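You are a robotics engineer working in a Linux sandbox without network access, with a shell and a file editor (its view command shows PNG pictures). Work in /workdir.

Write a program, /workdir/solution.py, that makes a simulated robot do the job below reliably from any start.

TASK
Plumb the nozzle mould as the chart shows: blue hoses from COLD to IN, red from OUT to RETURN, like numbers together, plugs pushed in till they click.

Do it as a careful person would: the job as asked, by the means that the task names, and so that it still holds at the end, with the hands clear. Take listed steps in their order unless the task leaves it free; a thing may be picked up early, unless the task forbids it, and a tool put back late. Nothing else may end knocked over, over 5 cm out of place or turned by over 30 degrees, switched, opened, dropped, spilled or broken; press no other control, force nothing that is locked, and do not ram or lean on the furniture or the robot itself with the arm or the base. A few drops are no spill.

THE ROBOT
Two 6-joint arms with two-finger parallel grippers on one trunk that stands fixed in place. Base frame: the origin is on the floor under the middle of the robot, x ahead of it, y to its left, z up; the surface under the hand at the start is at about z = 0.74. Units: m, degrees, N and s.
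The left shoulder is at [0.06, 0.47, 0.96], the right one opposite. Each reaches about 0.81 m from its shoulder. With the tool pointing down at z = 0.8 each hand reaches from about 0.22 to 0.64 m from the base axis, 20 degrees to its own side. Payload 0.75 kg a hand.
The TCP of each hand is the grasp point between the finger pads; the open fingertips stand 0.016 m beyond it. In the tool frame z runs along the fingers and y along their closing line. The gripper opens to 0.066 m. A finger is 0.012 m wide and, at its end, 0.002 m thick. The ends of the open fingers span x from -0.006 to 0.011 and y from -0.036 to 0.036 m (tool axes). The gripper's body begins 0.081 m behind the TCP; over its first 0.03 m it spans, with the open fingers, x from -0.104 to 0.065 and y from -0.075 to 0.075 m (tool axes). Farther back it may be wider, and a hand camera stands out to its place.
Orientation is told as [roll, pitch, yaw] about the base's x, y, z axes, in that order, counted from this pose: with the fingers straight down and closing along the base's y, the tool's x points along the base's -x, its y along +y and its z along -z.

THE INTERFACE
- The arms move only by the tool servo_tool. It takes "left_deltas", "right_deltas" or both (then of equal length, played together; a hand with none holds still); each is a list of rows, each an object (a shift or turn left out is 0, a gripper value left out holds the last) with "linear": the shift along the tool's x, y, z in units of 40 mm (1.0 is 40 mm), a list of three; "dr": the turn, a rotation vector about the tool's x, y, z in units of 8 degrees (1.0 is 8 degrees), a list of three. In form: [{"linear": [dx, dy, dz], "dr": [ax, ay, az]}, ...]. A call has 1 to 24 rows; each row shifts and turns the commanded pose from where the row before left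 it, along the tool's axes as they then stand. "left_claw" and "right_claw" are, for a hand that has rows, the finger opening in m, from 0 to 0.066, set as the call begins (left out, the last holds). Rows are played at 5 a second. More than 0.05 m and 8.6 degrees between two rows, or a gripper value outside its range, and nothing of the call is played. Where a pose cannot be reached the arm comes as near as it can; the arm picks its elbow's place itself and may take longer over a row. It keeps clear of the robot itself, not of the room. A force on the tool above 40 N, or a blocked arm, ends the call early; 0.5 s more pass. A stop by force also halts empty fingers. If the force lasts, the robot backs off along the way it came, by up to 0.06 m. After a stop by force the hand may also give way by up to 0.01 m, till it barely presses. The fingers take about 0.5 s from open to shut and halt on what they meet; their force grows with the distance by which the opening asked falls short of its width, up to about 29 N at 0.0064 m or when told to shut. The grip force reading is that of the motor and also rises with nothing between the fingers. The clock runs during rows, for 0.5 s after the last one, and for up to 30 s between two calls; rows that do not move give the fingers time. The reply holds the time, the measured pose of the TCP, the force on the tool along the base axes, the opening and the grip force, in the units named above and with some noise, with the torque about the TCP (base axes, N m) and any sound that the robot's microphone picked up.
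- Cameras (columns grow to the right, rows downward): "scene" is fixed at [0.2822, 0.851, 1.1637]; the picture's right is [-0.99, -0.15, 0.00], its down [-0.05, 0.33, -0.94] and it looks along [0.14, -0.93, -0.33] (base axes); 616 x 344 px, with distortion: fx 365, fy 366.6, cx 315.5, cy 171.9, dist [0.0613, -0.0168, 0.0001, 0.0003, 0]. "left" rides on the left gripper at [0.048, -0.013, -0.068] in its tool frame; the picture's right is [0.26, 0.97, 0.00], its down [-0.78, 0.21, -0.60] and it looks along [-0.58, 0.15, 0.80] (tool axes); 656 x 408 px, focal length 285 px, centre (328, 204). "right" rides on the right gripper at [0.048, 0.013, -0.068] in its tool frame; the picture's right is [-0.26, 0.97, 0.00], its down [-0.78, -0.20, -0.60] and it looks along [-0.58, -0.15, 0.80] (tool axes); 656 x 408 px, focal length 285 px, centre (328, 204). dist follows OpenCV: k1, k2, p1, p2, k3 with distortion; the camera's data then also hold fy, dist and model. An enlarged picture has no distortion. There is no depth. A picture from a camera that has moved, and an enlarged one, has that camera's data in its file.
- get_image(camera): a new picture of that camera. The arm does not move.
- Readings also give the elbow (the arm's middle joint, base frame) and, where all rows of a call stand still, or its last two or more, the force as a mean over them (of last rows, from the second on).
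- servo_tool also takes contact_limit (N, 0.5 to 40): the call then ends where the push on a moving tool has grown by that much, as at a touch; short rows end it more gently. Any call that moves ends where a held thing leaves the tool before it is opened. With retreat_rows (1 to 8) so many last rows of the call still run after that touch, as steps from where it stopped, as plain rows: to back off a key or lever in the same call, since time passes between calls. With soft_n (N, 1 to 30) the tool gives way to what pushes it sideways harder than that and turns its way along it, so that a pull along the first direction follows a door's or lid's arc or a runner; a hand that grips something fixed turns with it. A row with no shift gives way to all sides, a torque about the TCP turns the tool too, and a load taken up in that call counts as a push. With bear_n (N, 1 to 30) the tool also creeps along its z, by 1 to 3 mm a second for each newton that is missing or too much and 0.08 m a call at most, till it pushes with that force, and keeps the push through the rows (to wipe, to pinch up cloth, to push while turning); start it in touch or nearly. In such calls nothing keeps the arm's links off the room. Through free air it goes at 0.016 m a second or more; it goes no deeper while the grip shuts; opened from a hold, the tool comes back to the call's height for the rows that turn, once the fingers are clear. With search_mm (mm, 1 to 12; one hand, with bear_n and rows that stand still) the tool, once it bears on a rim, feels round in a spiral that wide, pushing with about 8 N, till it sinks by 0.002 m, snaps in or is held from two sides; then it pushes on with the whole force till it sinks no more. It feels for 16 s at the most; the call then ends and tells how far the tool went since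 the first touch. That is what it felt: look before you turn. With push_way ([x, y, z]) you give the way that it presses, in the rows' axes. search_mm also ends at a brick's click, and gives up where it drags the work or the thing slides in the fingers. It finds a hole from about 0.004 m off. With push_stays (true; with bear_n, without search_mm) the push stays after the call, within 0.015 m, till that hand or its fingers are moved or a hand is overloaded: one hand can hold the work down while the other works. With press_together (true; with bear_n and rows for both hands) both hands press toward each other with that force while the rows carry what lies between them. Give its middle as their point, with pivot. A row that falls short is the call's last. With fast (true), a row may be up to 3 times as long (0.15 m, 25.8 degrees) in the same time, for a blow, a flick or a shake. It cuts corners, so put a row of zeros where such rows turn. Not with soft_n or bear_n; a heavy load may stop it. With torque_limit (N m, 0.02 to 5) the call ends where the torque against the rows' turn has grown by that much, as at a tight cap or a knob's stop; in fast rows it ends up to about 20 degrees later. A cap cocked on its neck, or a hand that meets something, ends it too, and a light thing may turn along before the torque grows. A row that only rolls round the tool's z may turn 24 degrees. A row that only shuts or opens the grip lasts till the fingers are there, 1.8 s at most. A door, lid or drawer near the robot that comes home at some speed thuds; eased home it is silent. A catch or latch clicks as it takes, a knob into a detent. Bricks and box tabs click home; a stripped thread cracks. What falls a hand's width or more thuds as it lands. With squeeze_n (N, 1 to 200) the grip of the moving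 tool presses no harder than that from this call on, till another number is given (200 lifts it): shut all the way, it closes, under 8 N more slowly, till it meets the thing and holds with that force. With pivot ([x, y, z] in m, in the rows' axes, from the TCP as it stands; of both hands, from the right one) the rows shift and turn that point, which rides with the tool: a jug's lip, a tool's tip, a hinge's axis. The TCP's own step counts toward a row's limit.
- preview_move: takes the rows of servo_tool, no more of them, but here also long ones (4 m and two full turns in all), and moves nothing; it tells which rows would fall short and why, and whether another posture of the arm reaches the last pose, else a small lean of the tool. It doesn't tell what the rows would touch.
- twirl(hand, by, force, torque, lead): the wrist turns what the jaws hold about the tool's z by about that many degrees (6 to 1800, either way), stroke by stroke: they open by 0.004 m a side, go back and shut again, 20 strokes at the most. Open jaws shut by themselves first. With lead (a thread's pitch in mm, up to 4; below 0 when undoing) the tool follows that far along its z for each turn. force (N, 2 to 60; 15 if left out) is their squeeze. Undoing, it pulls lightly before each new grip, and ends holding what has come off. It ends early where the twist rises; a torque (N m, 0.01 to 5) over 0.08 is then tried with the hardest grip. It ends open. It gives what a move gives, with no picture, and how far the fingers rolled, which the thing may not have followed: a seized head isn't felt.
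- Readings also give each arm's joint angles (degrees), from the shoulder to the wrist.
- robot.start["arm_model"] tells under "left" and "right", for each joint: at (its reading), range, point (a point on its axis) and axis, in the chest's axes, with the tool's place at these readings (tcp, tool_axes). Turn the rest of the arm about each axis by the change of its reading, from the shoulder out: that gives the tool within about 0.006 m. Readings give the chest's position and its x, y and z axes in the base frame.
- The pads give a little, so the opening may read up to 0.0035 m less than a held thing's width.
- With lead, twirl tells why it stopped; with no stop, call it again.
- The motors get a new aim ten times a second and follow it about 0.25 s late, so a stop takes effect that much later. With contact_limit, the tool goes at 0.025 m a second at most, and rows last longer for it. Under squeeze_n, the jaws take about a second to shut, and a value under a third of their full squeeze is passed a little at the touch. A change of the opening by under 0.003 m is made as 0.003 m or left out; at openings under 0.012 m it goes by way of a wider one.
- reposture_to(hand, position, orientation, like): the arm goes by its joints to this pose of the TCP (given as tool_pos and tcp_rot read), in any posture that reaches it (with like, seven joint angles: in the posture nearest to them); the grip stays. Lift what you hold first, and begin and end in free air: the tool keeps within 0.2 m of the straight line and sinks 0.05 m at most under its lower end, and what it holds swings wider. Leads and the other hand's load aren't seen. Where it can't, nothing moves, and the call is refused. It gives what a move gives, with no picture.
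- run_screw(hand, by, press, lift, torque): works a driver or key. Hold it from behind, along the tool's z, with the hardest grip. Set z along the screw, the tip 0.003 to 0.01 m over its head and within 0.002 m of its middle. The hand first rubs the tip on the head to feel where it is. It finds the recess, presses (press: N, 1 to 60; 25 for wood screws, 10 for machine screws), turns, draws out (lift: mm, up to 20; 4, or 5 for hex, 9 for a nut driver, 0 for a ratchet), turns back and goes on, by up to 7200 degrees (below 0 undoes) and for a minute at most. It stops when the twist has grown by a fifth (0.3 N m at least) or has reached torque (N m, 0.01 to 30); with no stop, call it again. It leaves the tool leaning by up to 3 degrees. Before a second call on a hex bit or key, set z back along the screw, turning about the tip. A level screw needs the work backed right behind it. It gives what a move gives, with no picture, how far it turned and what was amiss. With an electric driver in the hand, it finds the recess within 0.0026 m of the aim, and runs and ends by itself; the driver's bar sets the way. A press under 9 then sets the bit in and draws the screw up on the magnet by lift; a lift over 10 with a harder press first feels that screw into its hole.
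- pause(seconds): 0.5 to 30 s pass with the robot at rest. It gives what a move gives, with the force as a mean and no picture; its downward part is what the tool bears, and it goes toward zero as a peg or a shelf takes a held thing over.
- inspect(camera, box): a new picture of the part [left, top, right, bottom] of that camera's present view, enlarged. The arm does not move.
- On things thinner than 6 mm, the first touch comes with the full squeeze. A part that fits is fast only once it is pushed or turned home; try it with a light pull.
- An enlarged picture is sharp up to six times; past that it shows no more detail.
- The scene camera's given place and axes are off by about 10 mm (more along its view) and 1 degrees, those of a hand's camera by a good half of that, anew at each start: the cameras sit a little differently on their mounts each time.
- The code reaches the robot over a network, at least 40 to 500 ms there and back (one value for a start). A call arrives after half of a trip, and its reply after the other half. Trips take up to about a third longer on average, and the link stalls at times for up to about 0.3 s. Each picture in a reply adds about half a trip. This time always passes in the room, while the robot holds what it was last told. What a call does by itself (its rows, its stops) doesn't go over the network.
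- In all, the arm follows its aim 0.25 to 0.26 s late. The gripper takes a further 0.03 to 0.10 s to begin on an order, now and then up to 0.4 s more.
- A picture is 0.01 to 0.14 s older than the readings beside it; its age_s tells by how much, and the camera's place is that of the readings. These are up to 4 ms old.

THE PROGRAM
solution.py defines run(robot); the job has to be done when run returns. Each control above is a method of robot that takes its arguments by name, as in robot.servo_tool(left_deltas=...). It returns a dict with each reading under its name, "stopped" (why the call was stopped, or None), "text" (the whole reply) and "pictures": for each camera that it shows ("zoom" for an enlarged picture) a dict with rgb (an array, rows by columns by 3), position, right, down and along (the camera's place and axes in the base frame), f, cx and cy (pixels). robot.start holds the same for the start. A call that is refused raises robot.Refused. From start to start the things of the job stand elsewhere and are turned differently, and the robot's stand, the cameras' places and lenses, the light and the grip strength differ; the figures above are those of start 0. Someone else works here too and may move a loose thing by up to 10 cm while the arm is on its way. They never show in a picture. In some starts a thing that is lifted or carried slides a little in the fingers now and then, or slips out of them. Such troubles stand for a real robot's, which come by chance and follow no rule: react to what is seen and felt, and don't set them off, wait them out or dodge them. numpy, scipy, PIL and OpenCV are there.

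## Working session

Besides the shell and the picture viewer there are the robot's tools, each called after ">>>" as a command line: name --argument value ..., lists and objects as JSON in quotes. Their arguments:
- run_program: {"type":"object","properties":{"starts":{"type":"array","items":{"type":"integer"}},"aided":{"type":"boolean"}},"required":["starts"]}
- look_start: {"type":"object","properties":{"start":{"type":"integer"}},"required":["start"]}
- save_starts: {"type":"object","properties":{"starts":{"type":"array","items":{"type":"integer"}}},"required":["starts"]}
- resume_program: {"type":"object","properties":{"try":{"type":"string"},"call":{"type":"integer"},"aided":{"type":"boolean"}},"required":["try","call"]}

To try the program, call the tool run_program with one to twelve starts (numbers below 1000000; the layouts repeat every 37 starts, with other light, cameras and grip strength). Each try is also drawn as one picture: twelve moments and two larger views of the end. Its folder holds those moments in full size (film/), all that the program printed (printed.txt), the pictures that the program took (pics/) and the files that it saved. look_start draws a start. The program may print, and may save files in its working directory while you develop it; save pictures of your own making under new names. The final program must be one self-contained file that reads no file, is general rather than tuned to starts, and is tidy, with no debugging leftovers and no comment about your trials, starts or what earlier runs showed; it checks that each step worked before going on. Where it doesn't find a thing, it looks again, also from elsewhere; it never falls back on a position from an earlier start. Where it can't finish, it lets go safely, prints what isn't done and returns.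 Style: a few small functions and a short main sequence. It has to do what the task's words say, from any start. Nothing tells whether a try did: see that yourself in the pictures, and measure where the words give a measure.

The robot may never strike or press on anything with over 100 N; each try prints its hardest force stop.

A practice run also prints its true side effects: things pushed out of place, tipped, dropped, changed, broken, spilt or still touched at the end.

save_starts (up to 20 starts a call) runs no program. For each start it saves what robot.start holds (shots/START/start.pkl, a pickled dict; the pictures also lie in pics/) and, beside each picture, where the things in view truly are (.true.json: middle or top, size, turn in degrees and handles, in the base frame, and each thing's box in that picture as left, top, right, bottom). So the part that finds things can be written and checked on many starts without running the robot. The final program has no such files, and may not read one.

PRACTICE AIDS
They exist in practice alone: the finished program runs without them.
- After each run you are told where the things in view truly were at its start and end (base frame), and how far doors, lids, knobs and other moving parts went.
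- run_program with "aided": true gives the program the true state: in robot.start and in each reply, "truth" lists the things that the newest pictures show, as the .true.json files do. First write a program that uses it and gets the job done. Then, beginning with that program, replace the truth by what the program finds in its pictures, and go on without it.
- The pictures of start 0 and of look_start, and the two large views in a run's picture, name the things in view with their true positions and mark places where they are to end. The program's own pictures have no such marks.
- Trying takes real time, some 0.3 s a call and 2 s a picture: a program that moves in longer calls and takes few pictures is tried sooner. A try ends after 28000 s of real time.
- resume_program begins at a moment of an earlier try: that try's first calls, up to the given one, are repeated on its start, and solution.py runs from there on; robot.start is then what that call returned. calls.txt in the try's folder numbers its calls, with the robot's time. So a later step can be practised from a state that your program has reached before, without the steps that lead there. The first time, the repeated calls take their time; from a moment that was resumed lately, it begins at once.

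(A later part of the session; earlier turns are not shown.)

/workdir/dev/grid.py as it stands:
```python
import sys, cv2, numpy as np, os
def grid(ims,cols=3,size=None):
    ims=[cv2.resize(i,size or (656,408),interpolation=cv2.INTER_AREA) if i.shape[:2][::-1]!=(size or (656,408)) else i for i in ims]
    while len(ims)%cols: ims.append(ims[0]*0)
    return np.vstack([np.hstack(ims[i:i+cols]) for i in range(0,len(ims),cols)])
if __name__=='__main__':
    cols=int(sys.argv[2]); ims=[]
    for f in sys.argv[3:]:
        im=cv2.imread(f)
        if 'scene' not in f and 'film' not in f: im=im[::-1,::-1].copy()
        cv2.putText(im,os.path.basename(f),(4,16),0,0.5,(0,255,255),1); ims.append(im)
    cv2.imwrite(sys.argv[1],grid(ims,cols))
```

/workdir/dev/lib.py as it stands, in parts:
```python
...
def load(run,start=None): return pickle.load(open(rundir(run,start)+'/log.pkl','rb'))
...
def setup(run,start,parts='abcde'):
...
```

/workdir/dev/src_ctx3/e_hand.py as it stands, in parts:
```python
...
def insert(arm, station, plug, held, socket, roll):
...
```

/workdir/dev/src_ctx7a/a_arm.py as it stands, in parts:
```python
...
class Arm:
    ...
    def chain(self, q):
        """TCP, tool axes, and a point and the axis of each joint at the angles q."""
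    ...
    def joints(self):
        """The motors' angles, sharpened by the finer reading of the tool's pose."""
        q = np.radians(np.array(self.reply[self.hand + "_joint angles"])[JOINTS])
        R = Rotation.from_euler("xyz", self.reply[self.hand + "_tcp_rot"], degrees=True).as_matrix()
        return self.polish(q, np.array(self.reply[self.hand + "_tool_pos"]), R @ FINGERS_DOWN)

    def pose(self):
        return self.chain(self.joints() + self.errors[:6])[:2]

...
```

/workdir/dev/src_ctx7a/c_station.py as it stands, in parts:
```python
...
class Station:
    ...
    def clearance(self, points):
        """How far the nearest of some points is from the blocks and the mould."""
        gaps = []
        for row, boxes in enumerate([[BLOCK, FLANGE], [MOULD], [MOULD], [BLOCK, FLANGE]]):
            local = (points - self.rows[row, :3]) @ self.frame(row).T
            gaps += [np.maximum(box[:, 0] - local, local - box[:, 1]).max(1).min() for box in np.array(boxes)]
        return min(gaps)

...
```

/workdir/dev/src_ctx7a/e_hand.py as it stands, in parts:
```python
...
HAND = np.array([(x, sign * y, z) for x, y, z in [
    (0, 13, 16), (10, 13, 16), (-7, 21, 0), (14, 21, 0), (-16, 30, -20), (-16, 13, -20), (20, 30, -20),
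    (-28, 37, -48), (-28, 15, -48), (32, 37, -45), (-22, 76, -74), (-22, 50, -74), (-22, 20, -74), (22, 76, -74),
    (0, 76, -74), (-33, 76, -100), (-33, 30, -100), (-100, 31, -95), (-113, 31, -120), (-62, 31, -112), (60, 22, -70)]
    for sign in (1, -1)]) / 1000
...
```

>>> run_program --starts '[33,18,22,36,1,3,6,8]' --aided true

```text
start 33: the program ran to its end; ended at 1207 s after 691 calls; force stops 2, the hardest at 40 N; side effects: none; picture: runs/035_start33/film.png
truly, at the start (base frame, m): blue hose middle [0.346, 0.332, 0.748]; blue hose plug middle [0.433, 0.493, 0.748], turned -60.0 degrees; blue hose plug middle [0.401, 0.156, 0.748], turned -133.0 degrees; blue hose middle [0.216, 0.118, 0.745]; blue hose plug middle [0.292, 0.29, 0.748], turned -53.0 degrees; blue hose plug middle [0.271, -0.061, 0.748], turned -135.0 degrees; blue hose middle [0.365, 0.171, 0.745]; blue hose plug middle [0.401, 0.353, 0.748], turned -39.0 degrees; blue hose plug middle [0.465, 0.016, 0.748], turned -117.0 degrees; red hose middle [0.384, -0.332, 0.745]; red hose plug middle [0.397, -0.146, 0.748], turned -33.0 degrees; red hose plug middle [0.497, -0.482, 0.748], turned -116.0 degrees; red hose middle [0.348, -0.21, 0.749]; red hose plug middle [0.364, -0.027, 0.748], turned -36.0 degrees; red hose plug middle [0.468, -0.35, 0.748], turned -110.0 degrees; red hose middle [0.454, -0.335, 0.745]
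truly, at the end (base frame, m): blue hose middle [0.403, 0.225, 0.778]; blue hose plug middle [0.494, 0.35, 0.79], turned -90.0 degrees; blue hose plug middle [0.495, 0.102, 0.79], turned -90.0 degrees; blue hose middle [0.402, 0.137, 0.782]; blue hose plug middle [0.495, 0.26, 0.79], turned -90.0 degrees; blue hose plug middle [0.495, 0.013, 0.79], turned -91.0 degrees; blue hose middle [0.404, 0.181, 0.775]; blue hose plug middle [0.495, 0.305, 0.79], turned -90.0 degrees; blue hose plug middle [0.495, 0.057, 0.79], turned -90.0 degrees; red hose middle [0.403, -0.202, 0.779]; red hose plug middle [0.495, -0.325, 0.79], turned -90.0 degrees; red hose middle [0.402, -0.157, 0.783]; red hose plug middle [0.495, -0.033, 0.79], turned -90.0 degrees; red hose plug middle [0.495, -0.28, 0.79], turned -90.0 degrees; red hose middle [0.405, -0.244, 0.776]; red hose plug middle [0.495, -0.122, 0.79], turned -91.0 degrees
calls 996 real 842 cpu 192

start 18: the program ran to its end; ended at 1022 s after 605 calls; force stops 0; side effects: none; picture: runs/035_start18/film.png
truly, at the start (base frame, m): blue hose middle [0.342, 0.172, 0.748]; blue hose plug middle [0.372, 0.355, 0.748], turned -39.0 degrees; blue hose plug middle [0.443, 0.013, 0.748], turned -120.0 degrees; blue hose middle [0.298, 0.116, 0.747]; blue hose plug middle [0.367, 0.29, 0.748], turned -51.0 degrees; blue hose plug middle [0.364, -0.059, 0.748], turned -132.0 degrees; blue hose middle [0.391, 0.103, 0.745]; blue hose plug middle [0.456, 0.278, 0.748], turned -49.0 degrees; blue hose plug middle [0.458, -0.072, 0.748], turned -130.0 degrees; red hose middle [0.291, -0.265, 0.747]; red hose plug middle [0.291, -0.081, 0.748], turned -31.0 degrees; red hose plug middle [0.419, -0.402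, 0.748], turned -109.0 degrees; red hose middle [0.261, -0.239, 0.748]; red hose plug middle [0.393, -0.12, 0.748], turned -82.0 degrees; red hose plug middle [0.275, -0.416, 0.748], turned -141.0 degrees; red hose middle [0.367, -0.344, 0.745]
truly, at the end (base frame, m): blue hose middle [0.403, 0.125, 0.778]; blue hose plug middle [0.495, 0.25, 0.79], turned -90.0 degrees; blue hose plug middle [0.495, 0.003, 0.79], turned -91.0 degrees; blue hose middle [0.403, 0.036, 0.782]; blue hose plug middle [0.495, 0.16, 0.79], turned -90.0 degrees; blue hose plug middle [0.495, -0.088, 0.79], turned -90.0 degrees; blue hose middle [0.405, 0.081, 0.774]; blue hose plug middle [0.495, 0.205, 0.79], turned -90.0 degrees; blue hose plug middle [0.495, -0.043, 0.79], turned -90.0 degrees; red hose middle [0.403, -0.256, 0.78]; red hose plug middle [0.495, -0.133, 0.79], turned -89.0 degrees; red hose plug middle [0.495, -0.38, 0.79], turned -90.0 degrees; red hose middle [0.402, -0.301, 0.785]; red hose plug middle [0.495, -0.178, 0.79], turned -90.0 degrees; red hose plug middle [0.494, -0.425, 0.79], turned -90.0 degrees; red hose middle [0.404, -0.346, 0.777]
calls 906 real 723 cpu 116

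start 22: the program ran to its end; ended at 990 s after 549 calls; force stops 0; side effects: none; picture: runs/035_start22/film.png
truly, at the start (base frame, m): blue hose middle [0.227, 0.045, 0.745]; blue hose plug middle [0.262, 0.229, 0.748], turned -39.0 degrees; blue hose plug middle [0.322, -0.116, 0.748], turned -121.0 degrees; blue hose middle [0.389, 0.127, 0.745]; blue hose plug middle [0.478, 0.292, 0.748], turned -58.0 degrees; blue hose plug middle [0.429, -0.057, 0.748], turned -138.0 degrees; blue hose middle [0.365, 0.054, 0.748]; blue hose plug middle [0.445, 0.218, 0.748], turned -57.0 degrees; blue hose plug middle [0.429, -0.118, 0.748], turned -130.0 degrees; red hose middle [0.223, -0.342, 0.745]; red hose plug middle [0.309, -0.176, 0.748], turned -56.0 degrees; red hose plug middle [0.268, -0.524, 0.748], turned -138.0 degrees; red hose middle [0.347, -0.438, 0.745]; red hose plug middle [0.428, -0.272, 0.748], turned -54.0 degrees; red hose plug middle [0.411, -0.607, 0.748], turned -125.0 degrees; red hose middle [0.351, -0.331, 0.748]
truly, at the end (base frame, m): blue hose middle [0.403, -0.014, 0.782]; blue hose plug middle [0.495, 0.11, 0.79], turned -90.0 degrees; blue hose plug middle [0.495, -0.138, 0.79], turned -90.0 degrees; blue hose middle [0.404, 0.076, 0.775]; blue hose plug middle [0.495, 0.2, 0.79], turned -91.0 degrees; blue hose plug middle [0.495, -0.048, 0.79], turned -90.0 degrees; blue hose middle [0.403, 0.031, 0.779]; blue hose plug middle [0.495, 0.155, 0.79], turned -91.0 degrees; blue hose plug middle [0.495, -0.093, 0.79], turned -90.0 degrees; red hose middle [0.403, -0.307, 0.783]; red hose plug middle [0.495, -0.183, 0.79], turned -90.0 degrees; red hose plug middle [0.494, -0.43, 0.79], turned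 -90.0 degrees; red hose middle [0.403, -0.396, 0.777]; red hose plug middle [0.495, -0.273, 0.79], turned -90.0 degrees; red hose plug middle [0.495, -0.52, 0.79], turned -89.0 degrees; red hose middle [0.403, -0.351, 0.78]
calls 832 real 676 cpu 105

start 36: the program ran to its end; ended at 1172 s after 588 calls; force stops 0; side effects: none; picture: runs/035_start36/film.png
truly, at the start (base frame, m): blue hose middle [0.444, 0.216, 0.745]; blue hose plug middle [0.501, 0.395, 0.748], turned -48.0 degrees; blue hose plug middle [0.508, 0.044, 0.748], turned -130.0 degrees; blue hose middle [0.329, 0.146, 0.745]; blue hose plug middle [0.392, 0.32, 0.748], turned -51.0 degrees; blue hose plug middle [0.399, -0.031, 0.748], turned -133.0 degrees; blue hose middle [0.295, 0.097, 0.748]; blue hose plug middle [0.413, 0.239, 0.748], turned -70.0 degrees; blue hose plug middle [0.313, -0.085, 0.748], turned -143.0 degrees; red hose middle [0.304, -0.275, 0.745]; red hose plug middle [0.38, -0.103, 0.748], turned -52.0 degrees; red hose plug middle [0.36, -0.454, 0.748], turned -134.0 degrees; red hose middle [0.409, -0.236, 0.745]; red hose plug middle [0.434, -0.052, 0.748], turned -39.0 degrees; red hose plug middle [0.513, -0.393, 0.748], turned -119.0 degrees; red hose middle [0.421, -0.228, 0.748]
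truly, at the end (base frame, m): blue hose middle [0.458, 0.174, 0.776]; blue hose plug middle [0.545, 0.3, 0.79], turned -91.0 degrees; blue hose plug middle [0.545, 0.053, 0.79], turned -91.0 degrees; blue hose middle [0.452, 0.131, 0.783]; blue hose plug middle [0.545, 0.008, 0.79], turned -91.0 degrees; blue hose middle [0.453, 0.086, 0.779]; blue hose plug middle [0.544, 0.21, 0.79], turned -90.0 degrees; blue hose plug middle [0.545, -0.038, 0.79], turned -90.0 degrees; red hose middle [0.452, -0.207, 0.782]; red hose plug middle [0.545, -0.083, 0.79], turned -89.0 degrees; red hose plug middle [0.545, -0.33, 0.79], turned -90.0 degrees; red hose middle [0.453, -0.295, 0.779]; red hose plug middle [0.545, -0.173, 0.79], turned -90.0 degrees; red hose plug middle [0.545, -0.42, 0.79], turned -91.0 degrees; red hose middle [0.454, -0.252, 0.776]; red hose plug middle [0.545, -0.128, 0.79], turned -89.0 degrees
calls 889 real 778 cpu 137

start 1: the program ran to its end; ended at 1128 s after 563 calls; force stops 0; side effects: none; picture: runs/035_start1/film.png
truly, at the start (base frame, m): blue hose middle [0.276, 0.149, 0.745]; blue hose plug middle [0.297, 0.336, 0.748], turned -35.0 degrees; blue hose plug middle [0.383, -0.004, 0.748], turned -117.0 degrees; blue hose middle [0.37, 0.165, 0.745]; blue hose plug middle [0.436, 0.34, 0.748], turned -49.0 degrees; blue hose plug middle [0.436, -0.011, 0.748], turned -131.0 degrees; blue hose middle [0.426, 0.12, 0.745]; blue hose plug middle [0.482, 0.299, 0.748], turned -46.0 degrees; blue hose plug middle [0.501, -0.052, 0.748], turned -128.0 degrees; red hose middle [0.265, -0.264, 0.745]; red hose plug middle [0.343, -0.094, 0.748], turned -53.0 degrees; red hose plug middle [0.317, -0.444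, 0.748], turned -135.0 degrees; red hose middle [0.449, -0.38, 0.751]; red hose plug middle [0.504, -0.201, 0.748], turned -46.0 degrees; red hose plug middle [0.523, -0.551, 0.748], turned -128.0 degrees; red hose middle [0.395, -0.308, 0.745]
truly, at the end (base frame, m): blue hose middle [0.452, 0.086, 0.782]; blue hose plug middle [0.544, 0.21, 0.79], turned -90.0 degrees; blue hose plug middle [0.545, -0.038, 0.79], turned -90.0 degrees; blue hose middle [0.453, 0.131, 0.778]; blue hose plug middle [0.544, 0.255, 0.79], turned -90.0 degrees; blue hose plug middle [0.545, 0.007, 0.79], turned -90.0 degrees; blue hose middle [0.454, 0.176, 0.775]; blue hose plug middle [0.545, 0.3, 0.79], turned -90.0 degrees; blue hose plug middle [0.545, 0.053, 0.79], turned -91.0 degrees; red hose middle [0.452, -0.207, 0.783]; red hose plug middle [0.545, -0.083, 0.79], turned -89.0 degrees; red hose plug middle [0.545, -0.33, 0.79], turned -90.0 degrees; red hose middle [0.453, -0.297, 0.784]; red hose plug middle [0.545, -0.173, 0.79], turned -90.0 degrees; red hose plug middle [0.545, -0.42, 0.79], turned -90.0 degrees; red hose middle [0.454, -0.251, 0.777]
calls 853 real 693 cpu 120

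start 3: the program ran to its end; ended at 1222 s after 612 calls; force stops 0; side effects: none; picture: runs/035_start3/film.png
truly, at the start (base frame, m): blue hose middle [0.4, 0.245, 0.748]; blue hose plug middle [0.432, 0.425, 0.748], turned -41.0 degrees; blue hose plug middle [0.508, 0.097, 0.748], turned -113.0 degrees; blue hose middle [0.33, 0.157, 0.747]; blue hose plug middle [0.402, 0.327, 0.748], turned -53.0 degrees; blue hose plug middle [0.396, -0.017, 0.748], turned -131.0 degrees; blue hose middle [0.439, 0.207, 0.745]; blue hose plug middle [0.514, 0.377, 0.748], turned -55.0 degrees; blue hose plug middle [0.491, 0.024, 0.748], turned -140.0 degrees; red hose middle [0.323, -0.195, 0.747]; red hose plug middle [0.325, -0.008, 0.748], turned -29.0 degrees; red hose plug middle [0.446, -0.334, 0.748], turned -109.0 degrees; red hose middle [0.439, -0.358, 0.745]; red hose plug middle [0.523, -0.19, 0.748], turned -55.0 degrees; red hose plug middle [0.486, -0.539, 0.748], turned -137.0 degrees; red hose middle [0.418, -0.216, 0.751]
truly, at the end (base frame, m): blue hose middle [0.453, 0.176, 0.779]; blue hose plug middle [0.545, 0.3, 0.79], turned -91.0 degrees; blue hose plug middle [0.545, 0.053, 0.79], turned -91.0 degrees; blue hose middle [0.453, 0.086, 0.783]; blue hose plug middle [0.545, 0.21, 0.79], turned -91.0 degrees; blue hose plug middle [0.545, -0.038, 0.79], turned -90.0 degrees; blue hose middle [0.454, 0.132, 0.775]; blue hose plug middle [0.545, 0.255, 0.79], turned -91.0 degrees; blue hose plug middle [0.545, 0.008, 0.79], turned -92.0 degrees; red hose middle [0.452, -0.207, 0.78]; red hose plug middle [0.545, -0.083, 0.79], turned -89.0 degrees; red hose plug middle [0.544, -0.33, 0.79], turned -90.0 degrees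; red hose middle [0.454, -0.297, 0.777]; red hose plug middle [0.545, -0.173, 0.79], turned -89.0 degrees; red hose plug middle [0.545, -0.42, 0.79], turned -90.0 degrees; red hose middle [0.453, -0.248, 0.791]
calls 946 real 752 cpu 121

start 6: the program ran to its end; ended at 960 s after 579 calls; force stops 0; side effects: none; picture: runs/035_start6/film.png
truly, at the start (base frame, m): blue hose middle [0.276, 0.143, 0.745]; blue hose plug middle [0.329, 0.323, 0.748], turned -45.0 degrees; blue hose plug middle [0.355, -0.027, 0.748], turned -127.0 degrees; blue hose middle [0.413, 0.236, 0.747]; blue hose plug middle [0.494, 0.401, 0.748], turned -56.0 degrees; blue hose plug middle [0.473, 0.061, 0.748], turned -131.0 degrees; blue hose middle [0.45, 0.121, 0.745]; blue hose plug middle [0.515, 0.297, 0.748], turned -50.0 degrees; blue hose plug middle [0.516, -0.055, 0.748], turned -131.0 degrees; red hose middle [0.273, -0.29, 0.745]; red hose plug middle [0.316, -0.108, 0.748], turned -42.0 degrees; red hose plug middle [0.36, -0.456, 0.748], turned -124.0 degrees; red hose middle [0.48, -0.381, 0.745]; red hose plug middle [0.476, -0.194, 0.748], turned -27.0 degrees; red hose plug middle [0.606, -0.52, 0.748], turned -109.0 degrees; red hose middle [0.372, -0.26, 0.745]
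truly, at the end (base frame, m): blue hose middle [0.452, 0.086, 0.782]; blue hose plug middle [0.544, 0.21, 0.79], turned -90.0 degrees; blue hose plug middle [0.545, -0.038, 0.79], turned -89.0 degrees; blue hose middle [0.453, 0.176, 0.778]; blue hose plug middle [0.545, 0.3, 0.79], turned -91.0 degrees; blue hose plug middle [0.545, 0.053, 0.79], turned -92.0 degrees; blue hose middle [0.454, 0.132, 0.774]; blue hose plug middle [0.545, 0.255, 0.79], turned -90.0 degrees; blue hose plug middle [0.545, 0.008, 0.79], turned -92.0 degrees; red hose middle [0.453, -0.207, 0.783]; red hose plug middle [0.545, -0.083, 0.79], turned -89.0 degrees; red hose plug middle [0.545, -0.33, 0.79], turned -90.0 degrees; red hose middle [0.454, -0.296, 0.776]; red hose plug middle [0.545, -0.173, 0.79], turned -90.0 degrees; red hose plug middle [0.544, -0.42, 0.79], turned -90.0 degrees; red hose middle [0.453, -0.252, 0.78]
calls 876 real 692 cpu 120

start 8: the program ran to its end; ended at 969 s after 539 calls; force stops 0; side effects: none; picture: runs/035_start8/film.png
truly, at the start (base frame, m): blue hose middle [0.386, 0.239, 0.748]; blue hose plug middle [0.398, 0.423, 0.748], turned -35.0 degrees; blue hose plug middle [0.506, 0.095, 0.748], turned -112.0 degrees; blue hose middle [0.38, 0.167, 0.749]; blue hose plug middle [0.452, 0.343, 0.748], turned -48.0 degrees; blue hose plug middle [0.435, -0.011, 0.748], turned -132.0 degrees; blue hose middle [0.428, 0.177, 0.745]; blue hose plug middle [0.489, 0.355, 0.748], turned -47.0 degrees; blue hose plug middle [0.5, 0.005, 0.748], turned -127.0 degrees; red hose middle [0.385, -0.305, 0.748]; red hose plug middle [0.525, -0.195, 0.748], turned -87.0 degrees; red hose plug middle [0.385, -0.483, 0.748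], turned -147.0 degrees; red hose middle [0.37, -0.285, 0.748]; red hose plug middle [0.435, -0.11, 0.748], turned -50.0 degrees; red hose plug middle [0.436, -0.461, 0.748], turned -132.0 degrees; red hose middle [0.436, -0.281, 0.745]
truly, at the end (base frame, m): blue hose middle [0.454, 0.176, 0.777]; blue hose plug middle [0.545, 0.3, 0.79], turned -91.0 degrees; blue hose plug middle [0.545, 0.053, 0.79], turned -91.0 degrees; blue hose middle [0.453, 0.087, 0.781]; blue hose plug middle [0.545, 0.21, 0.79], turned -90.0 degrees; blue hose plug middle [0.545, -0.037, 0.79], turned -91.0 degrees; blue hose middle [0.454, 0.132, 0.773]; blue hose plug middle [0.545, 0.255, 0.79], turned -90.0 degrees; blue hose plug middle [0.544, 0.008, 0.79], turned -92.0 degrees; red hose middle [0.453, -0.296, 0.779]; red hose plug middle [0.545, -0.173, 0.79], turned -89.0 degrees; red hose plug middle [0.545, -0.42, 0.79], turned -90.0 degrees; red hose middle [0.453, -0.206, 0.783]; red hose plug middle [0.545, -0.083, 0.79], turned -90.0 degrees; red hose plug middle [0.545, -0.33, 0.79], turned -90.0 degrees; red hose middle [0.454, -0.252, 0.776]
calls 818 real 648 cpu 114
```

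```bash
cd /workdir; python3 dev/sumr.py 35; cat dev/t23.py | head -40; python3 dev/t23.py 35; python3 dev/t24.py 35
```

```text
1 : 21 22 10 20 11 12 02 01 00 30 31 32
3 : 22 21 20' 11 10 [442 12 e0 f  None3] 12 01 02 00 30 31 [851 32 e4 f23  home]
6 : 22 21 10 11 12 20 01 02 00 30 31 32
8 : <86 r6 m15> 21 <159 r6 m15> 22 20 11 10 12 02 01 00 30 31 32
18 : 11 12 22 21 10 20 02 01 00 30 [761 32 e2 f21 R home] 31
22 : 10 11 12 22 21 20 02 01 00 30 31 32
33 : <86 r5 m67> 10 <177 r5 m66> 11 <264 r5 m67> 21 <346 r5 m20> 22 20 12 02 01 00 30 31 [883 32 e0 f  None0] [904 32 e0 f  None0] {926 TUG 117} p5.3 32
36 : 22 21 [247 10 e0 f  None3] 20 12 10 11 02 01 00 30 32 31
"entry attempts"
from lib import *
import os
def entries(runs):
    out=[]
    for run in runs:
        for d in sorted(glob.glob(f'/workdir/runs/{run:03d}_start*')):
            if not os.path.exists(d+'/log.pkl'): continue
            s=int(d.split('start')[-1]); L=pickle.load(open(d+'/log.pkl','rb')); e=None
            for i,(n,k,r) in enumerate(L):
                if n!='note': continue
                k=k.strip()
                if k=='MOVE': mv=r; cnt=0
                elif k=='grip': g=r[2]; held=np.array(g,float)*[1,0,1]
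                elif k=='look':
                    lk=r; li=i
                    if r[0]>0.5: held=held+r[1]
                elif k=='socket': so=r; sl=lk; sli=li
                elif k=='enter':
                    cnt+=1; e=dict(run=run,s=s,i=i,li=sli,sock=mv[2],hand=mv[3],pitch=mv[4],tr=mv[5],pr=mv[6],n=cnt,share=sl[0],sshare=so[0],held=held.copy(),enter=r[0],push=[],snap=None); out.append(e)
                elif k=='push' and e is not None:
                    e['push'].append((r[0],r[2]))
                    if 'snap' in r[5] and e['snap'] is None: e['snap']=r[0]
    return out
if __name__=='__main__':
    E=entries([int(a) for a in sys.argv[1:]]); pickle.dump(E,open('/tmp/E.pkl','wb'))
    F=[e for e in E if e['n']==1]; print(len(E),len(F))
    def tab(name,key):
        print(name,' '.join(f"{v}:{sum(e['snap'] is None for e in F if key(e)==v)}/{sum(1 for e in F if key(e)==v)}" for v in sorted({key(e) for e in F})))
    tab('row',lambda e:e['sock']); tab('hand',lambda e:e['hand']); tab('pitch',lambda e:e['pitch']); tab('put',lambda e:(e['hand'][0],e['pr'])); tab('take',lambda e:e['tr'])
    tab('share',lambda e:round(e['share'],1)); tab('z',lambda e:int(e['held'][2]//2*2)); tab('y',lambda e:int(round(e['held'][1])))
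    for n in (2,3,4): G=[e for e in E if e['n']==n]; print(n,sum(e['snap'] is None for e in G),len(G))
    np.set_printoptions(precision=1)
    for e in E:
        if e['snap'] is None: print(e['run'],e['s'],e['li'],e['sock'],e['hand'][0],e['pitch'],e['pr'],'n',e['n'],e['share'],e['sshare'],e['held'],e['enter'],e['push'][1][1],len(e['push']))
101 96
row (0, 0):0/8 (0, 1):0/8 (0, 2):0/8 (1, 0):0/8 (1, 1):0/8 (1, 2):0/8 (2, 0):1/8 (2, 1):0/8 (2, 2):0/8 (3, 0):0/8 (3, 1):0/8 (3, 2):2/8
hand left:0/39 right:3/57
pitch 15:0/1 20:2/46 25:0/38 30:0/7 35:1/4
put ('l', -24):0/1 ('l', -12):0/9 ('l', 0):0/28 ('l', 12):0/1 ('r', -24):0/1 ('r', -12):0/5 ('r', 0):2/45 ('r', 12):0/4 ('r', 24):1/2
take -14:0/3 -7:0/7 0:3/76 7:0/10
share 0.6:1/1 0.7:0/1 0.8:2/64 0.9:0/30
z 10:0/3 12:0/33 14:2/45 16:0/10 18:1/5
y -3:2/7 -2:0/1 -1:0/33 0:1/41 1:0/7 2:0/7
2 1 3
3 1 1
4 0 1
35 18 778 (3, 2) r 35 24 n 1 0.61 1.0 [-9.2 -0.2 18.6] [ 1.5 -0.4 -1.2] [ 1.7 -0.4 -1.4] 7
35 3 257 (2, 0) r 20 0 n 1 0.85 1.0 [-7.8 -3.5 14.3] [ 0.2  0.7 -1. ] [ 0.4  0.5 -1.1] 2
35 3 865 (3, 2) r 20 0 n 1 0.83 1.0 [-6.7 -3.3 14.6] [ 0.7 -0.1 -0.5] [ 1.  -0.1 -0.5] 2
35 3 879 (3, 2) r 20 0 n 2 0.85 1.0 [-6.6 -3.2 14.5] [ 0.6  0.2 -0.5] [ 0.8  0.2 -0.5] 2
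35 3 893 (3, 2) r 20 0 n 3 0.84 1.0 [-6.8 -3.4 14.4] [ 0.9 -0.4 -0.8] [ 1.4 -0.4 -0.4] 2
roll 0:1+1/78 7:0+0/17 14:0+0/3
pitch 15:0+0/1 20:0+0/46 25:1+1/40 30:0+0/7 35:0+0/4
z 12:0+0/19 14:1+0/48 16:0+1/24 18:0+0/6 20:0+0/1
row 0:0+0/24 1:1+1/26 2:0+0/24 3:0+0/24
35 3 442 (1, 2) 25 0 14.6 [-6.7  1.  16.3] seen -22 
35 36 247 (1, 0) 25 0 14.5 [-8.5  1.9 14.8] lost 0 ('stopped in row 6 (left hand): the held thing left the tool; the commanded pose is now the measured one', array([472.5,  60.4, 814.8]), 0.0)
```

View /workdir/runs/035_start33/film.png

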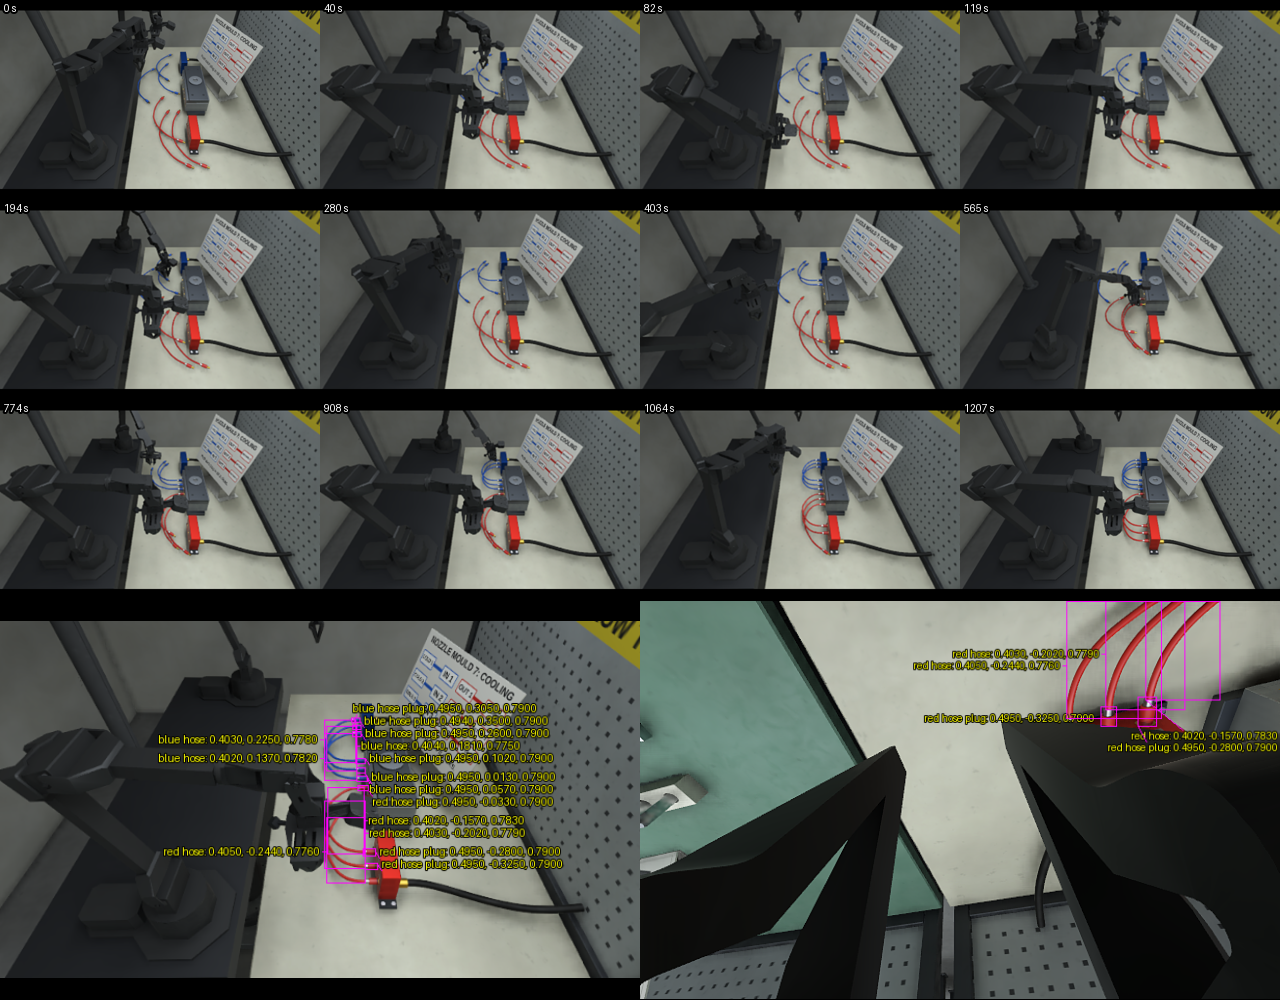

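```bash
cd /workdir; grep -n "" runs/035_start33/notes.txt | awk -F: '{ $1=""; print }' | awk '$1>=870' | cut -c1-220 | head -60; cat dev/lib.py | head -60; python3 - <<'EOF'
import pickle
L=pickle.load(open('runs/035_start33/log.pkl','rb'))
for i in range(878,930):
    n,k,r=L[i]
    if n in('servo_tool','reposture_to') and isinstance(r,dict):
        print(i,n,[ (kk,len(v) if isinstance(v,list) else v) for kk,v in k.items()], r['right_tool_pos'], r['right_tcp_rot'], r['right_ft_force'], r['right_grip_width'], r['stopped'], r['right_joint angles'])
EOF
```

```text
  [ 0.5  0.1  0.8 -0. ]
  [ 0.5 -0.1  0.8 -0. ]
  [ 0.5 -0.3  0.8 -0. ]] [array([-0.,  0., -0.,  0.,  0., -0.,  0., -0., -0., -0.,  0.,  0.]), array([ 0. ,  0. , -0. , -0. ,  0. ,  0.1, -0. , -0. ,  0. , -0. ,  0. ,  0. ])]
 880 scan red 2 [(38, [(0, 1)]), (300, [(0, 0), (1, 1)])]
 881 plugs [(array([ 0.5, -0.1,  0.8]), array([ 1., -0.,  0.]), (2, 2)), (array([ 0.5, -0.4,  0.7]), array([ 0.8, -0.6,  0. ]), None)]
 883 MOVE 20 [ 0.487 -0.415  0.748] (3, 2) right 35 7 -12
 886 DONE None
 901 scan red 2 [(36, [(0, 1)]), (300, [(0, 0), (1, 1)])]
 902 plugs [(array([ 0.5, -0.1,  0.8]), array([ 1., -0.,  0.]), (2, 2)), (array([ 0.5, -0.4,  0.7]), array([ 0.8, -0.6,  0. ]), None)]
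 904 MOVE 69 [ 0.488 -0.416  0.748] (3, 2) right 35 7 -12
 907 DONE None
 922 scan red 2 [(36, [(0, 1)]), (300, [(0, 0), (1, 1)])]
 923 plugs [(array([ 0.5, -0.1,  0.8]), array([ 1., -0.,  0.]), (2, 2)), (array([ 0.5, -0.4,  0.7]), array([ 0.8, -0.6,  0. ]), None)]
 926 TUG 117 right [ 388.3 -179.8  773.6] [28.1 33.9  0. ] [0. 0. 0.]
 930   glide [-0.5  0.6 -0.6] [ 0.1 -0.2 -0.  -1.   0.   1. ]
 932   down [-2.4 -0.7 -1.6]
 934   pinch 5.3
 950 scan red 2 [(46, [(0, 1)]), (300, [(0, 0), (1, 1)])]
 951 plugs [(array([ 0.5, -0.1,  0.8]), array([ 1., -0.,  0.]), (2, 2)), (array([ 0.5, -0.4,  0.7]), array([ 0.8, -0.6,  0. ]), None)]
 953 MOVE 15 [ 0.48  -0.403  0.748] (3, 2) right 30 7 -12
 957 hover 0.98 [ 0.1 -0.7  0.9] [ 479.9 -403.8  748.8]
 959   glide [-0.1 -0.1 -1.5] [-0.  -0.2 -0.   0.2  0.1 -0.1]
 961   down [-2.2 -1.8  1.9]
 963   grip 14.4 33.5 [-7.3  3.1 18.2]
 967 look 0.85 [ 0.1 -0.5 -0.5] [ 0.2 -0.5  0.3]
 968 socket 1.0 [-0.4 -0.2  0.1]
 969 strain 16 4
 971   glide [-2.8  0.2 -1.2] [-0.1 -0.1 -0.7 -0.2  0.   0.2]
 973   glide [-1.9 -0.4 -0.5] [-0.1 -0.2 -0.7 -0.1 -0.1  0.2]
 975   enter [ 1.2  0.3 -0.3]
 977   push 5 0 [ 2.7 -0.1  0.1] [-0.2  0.1] [-5.7, -0.1, 2.6]  
 979   push 9 0 [ 3.8  0.  -0.3] [ 0.2 -0.2] [-13.3, -2.6, 1.9]  
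 981   push 12 0 [6.7 0.  0.5] [0.1 0.2] [-12.3, -3.0, -1.2]  
 983   push 14 0 [ 8.6 -0.1  0.5] [-0.  0.] [-14.8, -1.5, 1.4]  
 985   push 16 0 [ 9.3 -0.1  0.4] [ 0. -0.] [-21.9, -3.5, 3.1]  
 987   push 18 0 [10.9  0.1  0.1] [-0.4  0.4] [-23.6, -3.1, 8.6]  
 989   push 20 0 [13.1  0.1  0.3] [0.3 0.3] [-20.3, -2.5, 0.1] snap 
 991 DONE home
import pickle,glob,sys,types,cv2,numpy as np,time
sys.path.insert(0,'/workdir/dev')
from grid import grid
np.set_printoptions(precision=4,suppress=True,linewidth=200)
def unpack(r):
    if isinstance(r,dict) and r.get('pictures'):
        r=dict(r); r['pictures']={k:{**p,'rgb':cv2.imdecode(p['rgb'],1)} for k,p in r['pictures'].items()}
    return r
def rundir(run,start=None):
    return sorted(glob.glob(f'/workdir/runs/{int(run):03d}_start'+('*' if start is None else str(start))))[0]
def load(run,start=None): return pickle.load(open(rundir(run,start)+'/log.pkl','rb'))
def pics(L):
    for i,(n,k,r) in enumerate(L):
        if n in('get_image','inspect'): yield i,k['camera'],list(unpack(r)['pictures'].values())[0]
def show(ims,cols=3,size=None,name='a'):
    cv2.imwrite(f'/workdir/view/{name}.png',grid(ims,cols,size))
def upright(rgb,text='',flip=True):
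    im=(rgb[::-1,::-1,::-1] if flip else rgb[...,::-1]).copy(); cv2.putText(im,str(text),(4,18),0,0.6,(0,255,255),1); return im
def source(parts='abcdef'):
    return ''.join(open(f).read() for f in sorted(glob.glob('/workdir/src/*.py')) if f.split('/')[-1][0] in parts)
class Fake:
    "serves one logged picture at a time"
    def __init__(s,L): s.L=L; s.start=unpack(L[0][2]); s.i=0
    def get_image(s,**k): return unpack(s.L[s.i][2])
    inspect=get_image
def view_at(View,arms,i):
    rb=arms[0].robot; L=rb.L; a=arms[L[i][1]['camera']=='right']
    a.reply=next(r for n,k,r in L[i::-1] if isinstance(r,dict) and 'left_tool_pos' in r); rb.i=i
    v=View(a); v.i=i; v.rgb=list(rb.get_image()['pictures'].values())[0]['rgb']; return v
def setup(run,start,parts='abcde'):
    "namespace with arms and station as calibrated in that run"
    ns={'note':lambda *a:None}; exec(source(parts),ns)
    L=load(run,start); rb=Fake(L); arms=[ns['Arm'](rb,h) for h in('left','right')]
    st=ns['Station'](arms)
    cal=[r for n,k,r in L if n=='note' and k=='cal']
    if cal:
        st.rows=cal[-1][0]
        for a,e in zip(arms,cal[-1][1]): a.errors=e
    return ns,L,arms,st
def draw(v,outlines,scale=2,flip=True):
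    im=cv2.resize(v.rgb[...,::-1],None,fx=scale,fy=scale,interpolation=cv2.INTER_CUBIC)
    for pts,col in outlines:
        for p in v.pixel(pts): cv2.circle(im,tuple(np.int32((p+0.5)*scale-0.5+0.5).clip(-5000,5000).tolist()),1,col,-1)
    return im[::-1,::-1].copy() if flip else im
def callno(run,start,idx,base=0):
    return base+sum(1 for n,k,r in load(run,start)[1:idx+1] if n!='note')
def scans(L):
    "for each scan: index of its note and of its pictures"
    out=[]; idx=[]
    for i,(n,k,r) in enumerate(L):
        if n in('get_image','inspect'): idx.append(i)
        elif n=='note' and k=='scan':
            again=out and L[out[-1][0]][2][0]==r[0] and run_is_new(L,out[-1][0],i)
            out.append((i,(out[-1][1] if again else [])+idx)); idx=[]
        elif n=='note' and k in('cal','MOVE','DONE'): idx=[]
    return out
def true_hoses(L,idx,col):
    "hose centre -> set of its plugs' centres, from the truth beside the pictures idx"
    H={}
    for j in idx:
878 servo_tool [('right_deltas', 5)] [0.2275, -0.4671, 1.0471] [1.7, 9.4, 3.3] [6.6, 0.8, 3.5] 0.0654 None [-0.4, -30.2, 0.0, 121.2, 1.1, 98.5, -3.5]
884 servo_tool [('right_deltas', 17), ('right_claw', 0.022)] [0.448, -0.3971, 0.8514] [5.9, -33.9, -40.3] [-7.9, -2.7, 3.5] 0.0217 None [23.9, 11.8, 0.0, 126.9, -57.0, 32.8, 109.4]
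885 servo_tool [('right_deltas', 13)] [0.4776, -0.3877, 0.8323] [10.1, -35.9, -41.7] [0.8, 0.5, -1.9] 0.0213 stopped in row 8 (right hand): the force on the tool passed its limit at 40 N (the readings are from after the stop); the commanded pose is now the measured one [23.3, 18.0, 0.0, 123.6, -68.3, 28.9, 120.7]
887 servo_tool [('right_deltas', 3), ('right_claw', 0.034)] [0.4743, -0.392, 0.8316] [9.1, -35.9, -41.9] [-9.8, -1.5, 2.8] 0.0331 None [23.2, 17.9, 0.0, 124.0, -67.5, 29.7, 120.3]
888 servo_tool [('right_deltas', 9)] [0.43, -0.372, 0.9291] [7.9, -36.1, -41.2] [0.1, -0.2, -6.7] 0.0346 None [30.2, 0.0, 0.0, 124.7, -46.7, 44.3, 100.0]
889 reposture_to [('hand', 'right'), ('position', 3), ('orientation', 3), ('like', 7)] [0.4298, -0.3719, 0.9284] [7.8, -35.9, -41.2] [1.1, -0.6, 2.8] 0.0346 None [30.2, 0.1, 0.0, 124.7, -46.5, 44.3, 100.0]
890 servo_tool [('right_deltas', 3), ('right_claw', 0.066)] [0.4294, -0.3717, 0.9276] [7.8, -35.7, -41.3] [0.2, 0.3, 2.4] 0.0661 None [30.2, 0.1, 0.0, 124.8, -46.3, 44.3, 100.0]
891 servo_tool [('right_deltas', 13)] [0.2225, 0.0087, 1.0409] [0.5, 10.7, 2.8] [-8.3, -17.5, -7.1] 0.0661 None [67.4, 36.9, 0.0, 39.0, 10.4, 108.0, 67.4]
893 servo_tool [('right_deltas', 7)] [0.2225, -0.1063, 1.0381] [0.1, 11.7, 2.7] [7.5, 13.7, 3.2] 0.0661 None [60.9, 11.5, 0.0, 80.2, 10.1, 94.5, 58.5]
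895 servo_tool [('right_deltas', 4)] [0.2224, -0.2263, 1.0435] [1.1, 11.4, 3.0] [5.8, 8.0, 3.0] 0.0661 None [50.2, -8.1, 0.0, 103.1, 9.1, 92.0, 47.0]
897 servo_tool [('right_deltas', 4)] [0.2234, -0.3454, 1.0449] [1.5, 10.3, 3.0] [6.6, 3.8, 2.8] 0.0661 None [31.3, -23.7, 0.0, 117.0, 6.2, 95.1, 28.5]
899 servo_tool [('right_deltas', 5)] [0.2258, -0.4684, 1.0459] [1.6, 9.4, 2.9] [7.2, 0.4, 2.4] 0.0661 None [-0.6, -30.5, 0.0, 121.6, 1.0, 98.4, -3.3]
905 servo_tool [('right_deltas', 17), ('right_claw', 0.022)] [0.4468, -0.3977, 0.8517] [6.1, -34.2, -40.5] [-7.2, -2.4, 2.9] 0.022 None [24.0, 11.6, 0.0, 127.4, -57.9, 32.7, 110.4]
906 servo_tool [('right_deltas', 13)] [0.4774, -0.389, 0.8307] [9.5, -36.1, -41.3] [0.3, -0.2, -1.5] 0.022 stopped in row 8 (right hand): the force on the tool passed its limit at 40 N (the readings are from after the stop); the commanded pose is now the measured one [23.3, 18.3, 0.0, 123.6, -68.6, 29.2, 120.8]
908 servo_tool [('right_deltas', 3), ('right_claw', 0.034)] [0.4743, -0.3919, 0.8296] [8.9, -35.7, -41.6] [-6.2, -0.6, 1.1] 0.0331 None [23.1, 18.2, 0.0, 123.9, -67.3, 29.5, 119.8]
909 servo_tool [('right_deltas', 9)] [0.4298, -0.373, 0.9287] [8.2, -35.6, -40.9] [1.5, 0.0, -6.5] 0.0342 None [29.7, -0.4, 0.0, 125.1, -46.1, 43.4, 99.1]
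910 reposture_to [('hand', 'right'), ('position', 3), ('orientation', 3), ('like', 7)] [0.4293, -0.3728, 0.9277] [8.1, -35.4, -40.9] [0.6, 0.7, 2.9] 0.0342 None [29.7, -0.3, 0.0, 125.1, -46.0, 43.4, 99.1]
911 servo_tool [('right_deltas', 3), ('right_claw', 0.066)] [0.4292, -0.3728, 0.9262] [7.9, -35.3, -40.9] [1.9, 1.0, 3.6] 0.0661 None [29.7, -0.1, 0.0, 125.1, -46.0, 43.4, 99.2]
912 servo_tool [('right_deltas', 13)] [0.2251, 0.0097, 1.0414] [0.6, 10.9, 2.7] [-8.1, -17.2, -7.2] 0.0661 None [67.0, 37.6, 0.0, 37.7, 10.7, 108.6, 67.4]
914 servo_tool [('right_deltas', 7)] [0.2232, -0.1066, 1.0382] [0.1, 11.7, 2.7] [6.2, 12.6, 3.5] 0.0661 None [60.8, 11.4, 0.0, 80.2, 10.0, 94.5, 58.3]
916 servo_tool [('right_deltas', 4)] [0.2237, -0.2249, 1.0458] [0.8, 11.0, 2.7] [5.3, 7.4, 3.4] 0.0661 None [50.4, -7.9, 0.0, 102.4, 8.7, 92.4, 47.6]
918 servo_tool [('right_deltas', 4)] [0.2249, -0.3453, 1.0457] [1.5, 10.4, 3.1] [6.6, 5.6, 2.4] 0.0661 None [31.1, -23.4, 0.0, 116.6, 6.2, 95.3, 28.2]
920 servo_tool [('right_deltas', 5)] [0.2264, -0.4686, 1.0461] [1.6, 9.4, 3.3] [6.4, -0.3, 2.2] 0.0661 None [-0.6, -30.4, 0.0, 121.5, 1.0, 98.4, -3.8]
927 servo_tool [('right_deltas', 16), ('right_claw', 0.022)] [0.3775, -0.2033, 0.8669] [-1.3, -34.3, 66.9] [-7.7, -5.1, 2.1] 0.022 None [31.5, 9.1, 0.0, 126.6, 52.2, 22.9, -80.1]
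928 servo_tool [('right_deltas', 13)] [0.3959, -0.1804, 0.828] [-2.6, -35.9, 67.4] [1.4, -0.2, 4.1] 0.022 None [33.2, 18.6, 0.0, 123.2, 70.8, 17.9, -98.4]
929 servo_tool [('right_deltas', 12)] [0.3904, -0.1832, 0.7943] [-2.7, -34.7, 67.4] [1.6, 0.3, 2.1] 0.022 None [33.7, 23.4, 0.0, 124.2, 86.1, 16.1, -114.4]
```

```bash
cd /workdir/dev; cat > /tmp/a.py <<'EOF'
import sys; sys.path.insert(0,'/workdir/dev')
from lib import *
ns,L,arms,st=setup(35,33,'abcdef')
a=arms[1]; HAND=ns['HAND']
print(st.rows, a.errors)
for i in (884,885,887,905,906):
    a.reply=L[i][2]; p,R=a.pose(); pts=p+HAND@R.T
    c=[st.clearance(q[None]) for q in pts]; k=np.argsort(c)[:3]
    print(i,p,[(HAND[j]*1e3,pts[j],round(c[j]*1e3,1)) for j in k])
mv=L[883][2]; print(mv)
pl=L[881][2][0][1]; print(pl)
p,R=ns['holding'](pl[0],pl[1],35,7); print(p)
for dz in (0,0.02,0.05,0.07,0.1):
    pts=p+dz*np.array([0,0,1])+HAND@R.T
    c=[st.clearance(q[None]) for q in pts]; k=np.argsort(c)[:2]
    print(dz,[(HAND[j]*1e3,pts[j],round(c[j]*1e3,1)) for j in k])
print(ns['effort'](a,st,p,R,np.zeros((0,3))))
# path of the glide
rows=L[885][1]['right_deltas']
a.reply=L[884][2]
import numpy as np
P,Rr=a.chain(a.joints())[:2]
for r in rows:
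    P=P+Rr@(np.array(r['linear'])*0.04); Rr=Rr@ns['turn'](np.radians(np.array(r['dr'])*8)); print(P)
print(L[885][2]['text'])
EOF
python3 /tmp/a.py
```

```text
[[ 0.4994  0.3029  0.7908 -0.0019]
 [ 0.499   0.0554  0.7908 -0.0009]
 [ 0.4988 -0.0796  0.7908 -0.0009]
 [ 0.4979 -0.327   0.7907 -0.0011]] [ 0.0039  0.0017 -0.0052 -0.0186  0.0169  0.0556 -0.0084 -0.0004  0.004  -0.0056  0.005   0.0019]
884 [ 0.4498 -0.3985  0.8536] [(array([-7., 21.,  0.]), array([ 0.4672, -0.3862,  0.8597]), np.float64(30.7)), (array([-16.,  30., -20.]), array([ 0.4683, -0.3784,  0.8821]), np.float64(31.3)), (array([ 0., 13., 16.]), array([ 0.4659, -0.3931,  0.8419]), np.float64(32.0))]
885 [ 0.4798 -0.3887  0.8347] [(array([ 0., 13., 16.]), array([ 0.4965, -0.3828,  0.8241]), np.float64(1.3)), (array([-7., 21.,  0.]), array([ 0.4965, -0.3762,  0.8422]), np.float64(1.4)), (array([10., 13., 16.]), array([ 0.4908, -0.3771,  0.8182]), np.float64(7.1))]
887 [ 0.4765 -0.393   0.834 ] [(array([-7., 21.,  0.]), array([ 0.4934, -0.3807,  0.8412]), np.float64(4.5)), (array([ 0., 13., 16.]), array([ 0.4932, -0.3875,  0.8233]), np.float64(4.7)), (array([10., 13., 16.]), array([ 0.4875, -0.3818,  0.8173]), np.float64(10.4))]
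905 [ 0.4487 -0.399   0.854 ] [(array([-16.,  30., -20.]), array([ 0.467 , -0.3789,  0.8825]), np.float64(31.8)), (array([-7., 21.,  0.]), array([ 0.466 , -0.3868,  0.8602]), np.float64(31.8)), (array([ 0., 13., 16.]), array([ 0.4648, -0.3938,  0.8423]), np.float64(33.0))]
906 [ 0.4796 -0.39    0.8331] [(array([ 0., 13., 16.]), array([ 0.4963, -0.3842,  0.8225]), np.float64(1.5)), (array([-7., 21.,  0.]), array([ 0.4963, -0.3774,  0.8405]), np.float64(1.6)), (array([10., 13., 16.]), array([ 0.4906, -0.3786,  0.8165]), np.float64(7.3))]
(20, array([ 0.4875, -0.4154,  0.7478]), (3, 2), 'right', 35, 7, -12)
(array([ 0.4875, -0.4154,  0.7478]), array([ 0.778 , -0.6282,  0.0097]), None)
[ 0.4734 -0.4058  0.7588]
0 [(array([-22.,  76., -74.]), array([ 0.4956, -0.3382,  0.8405]), np.float64(2.3)), (array([ 0., 13., 16.]), array([ 0.4898, -0.4003,  0.7474]), np.float64(4.1))]
0.02 [(array([-16.,  30., -20.]), array([ 0.4912, -0.3859,  0.8078]), np.float64(6.6)), (array([-7., 21.,  0.]), array([ 0.4906, -0.3935,  0.7854]), np.float64(7.2))]
0.05 [(array([-16.,  30., -20.]), array([ 0.4912, -0.3859,  0.8378]), np.float64(6.6)), (array([-7., 21.,  0.]), array([ 0.4906, -0.3935,  0.8154]), np.float64(7.2))]
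0.07 [(array([-16.,  30., -20.]), array([ 0.4912, -0.3859,  0.8578]), np.float64(7.1)), (array([-7., 21.,  0.]), array([ 0.4906, -0.3935,  0.8354]), np.float64(7.2))]
0.1 [(array([ 0., 13., 16.]), array([ 0.4898, -0.4003,  0.8474]), np.float64(8.1)), (array([10., 13., 16.]), array([ 0.4839, -0.3947,  0.8417]), np.float64(14.0))]
17.96998175944428
[ 0.4629 -0.3946  0.8453]
[ 0.4777 -0.3921  0.8394]
[ 0.4777 -0.3921  0.8394]
[ 0.4764 -0.3949  0.833 ]
[ 0.475  -0.3972  0.8274]
[ 0.4738 -0.3994  0.8225]
[ 0.4727 -0.4012  0.8182]
[ 0.4716 -0.4027  0.8145]
[ 0.4707 -0.404   0.8115]
[ 0.47   -0.4049  0.8092]
[ 0.4694 -0.4057  0.8076]
[ 0.4692 -0.4061  0.8066]
[ 0.469  -0.4062  0.8063]
time_s: 1077.3
left_tool_pos: [0.3389, 0.4821, 1.0546]
left_tcp_rot: [0.7, -4.5, 1.8]
left_ft_force: [0.8, 0.1, 0.1]
left_torque: [-0.01, -0.02, 0.03]
left_grip_width: 0.0334
left_gripper_force: 0.0
left_joint angles: [-2.0, -18.1, 0.0, 110.0, -0.7, 83.7, -0.2]
left_elbow: [0.024, 0.469, 1.2639]
right_tool_pos: [0.4776, -0.3877, 0.8323]
right_tcp_rot: [10.1, -35.9, -41.7]
right_ft_force: [0.8, 0.5, -1.9]
right_torque: [0.1, -0.04, 0.23]
right_grip_width: 0.0213
right_gripper_force: 0.0
right_joint angles: [23.3, 18.0, 0.0, 123.6, -68.3, 28.9, 120.7]
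right_elbow: [0.197, -0.411, 1.2271]
right joints allow a turn about the tool's z of: [50.0, -290.0]
chest position: [-0.0001, -0.0001, 0.9598]
chest axes: [[1.0, 0.0, 0.0002], [0.0, 1.0, 0.0], [-0.0002, 0.0, 1.0]]
stops so far: 2, the hardest at 40 N
stopped in row 8 (right hand): the force on the tool passed its limit at 40 N (the readings are from after the stop); the commanded pose is now the measured one
```

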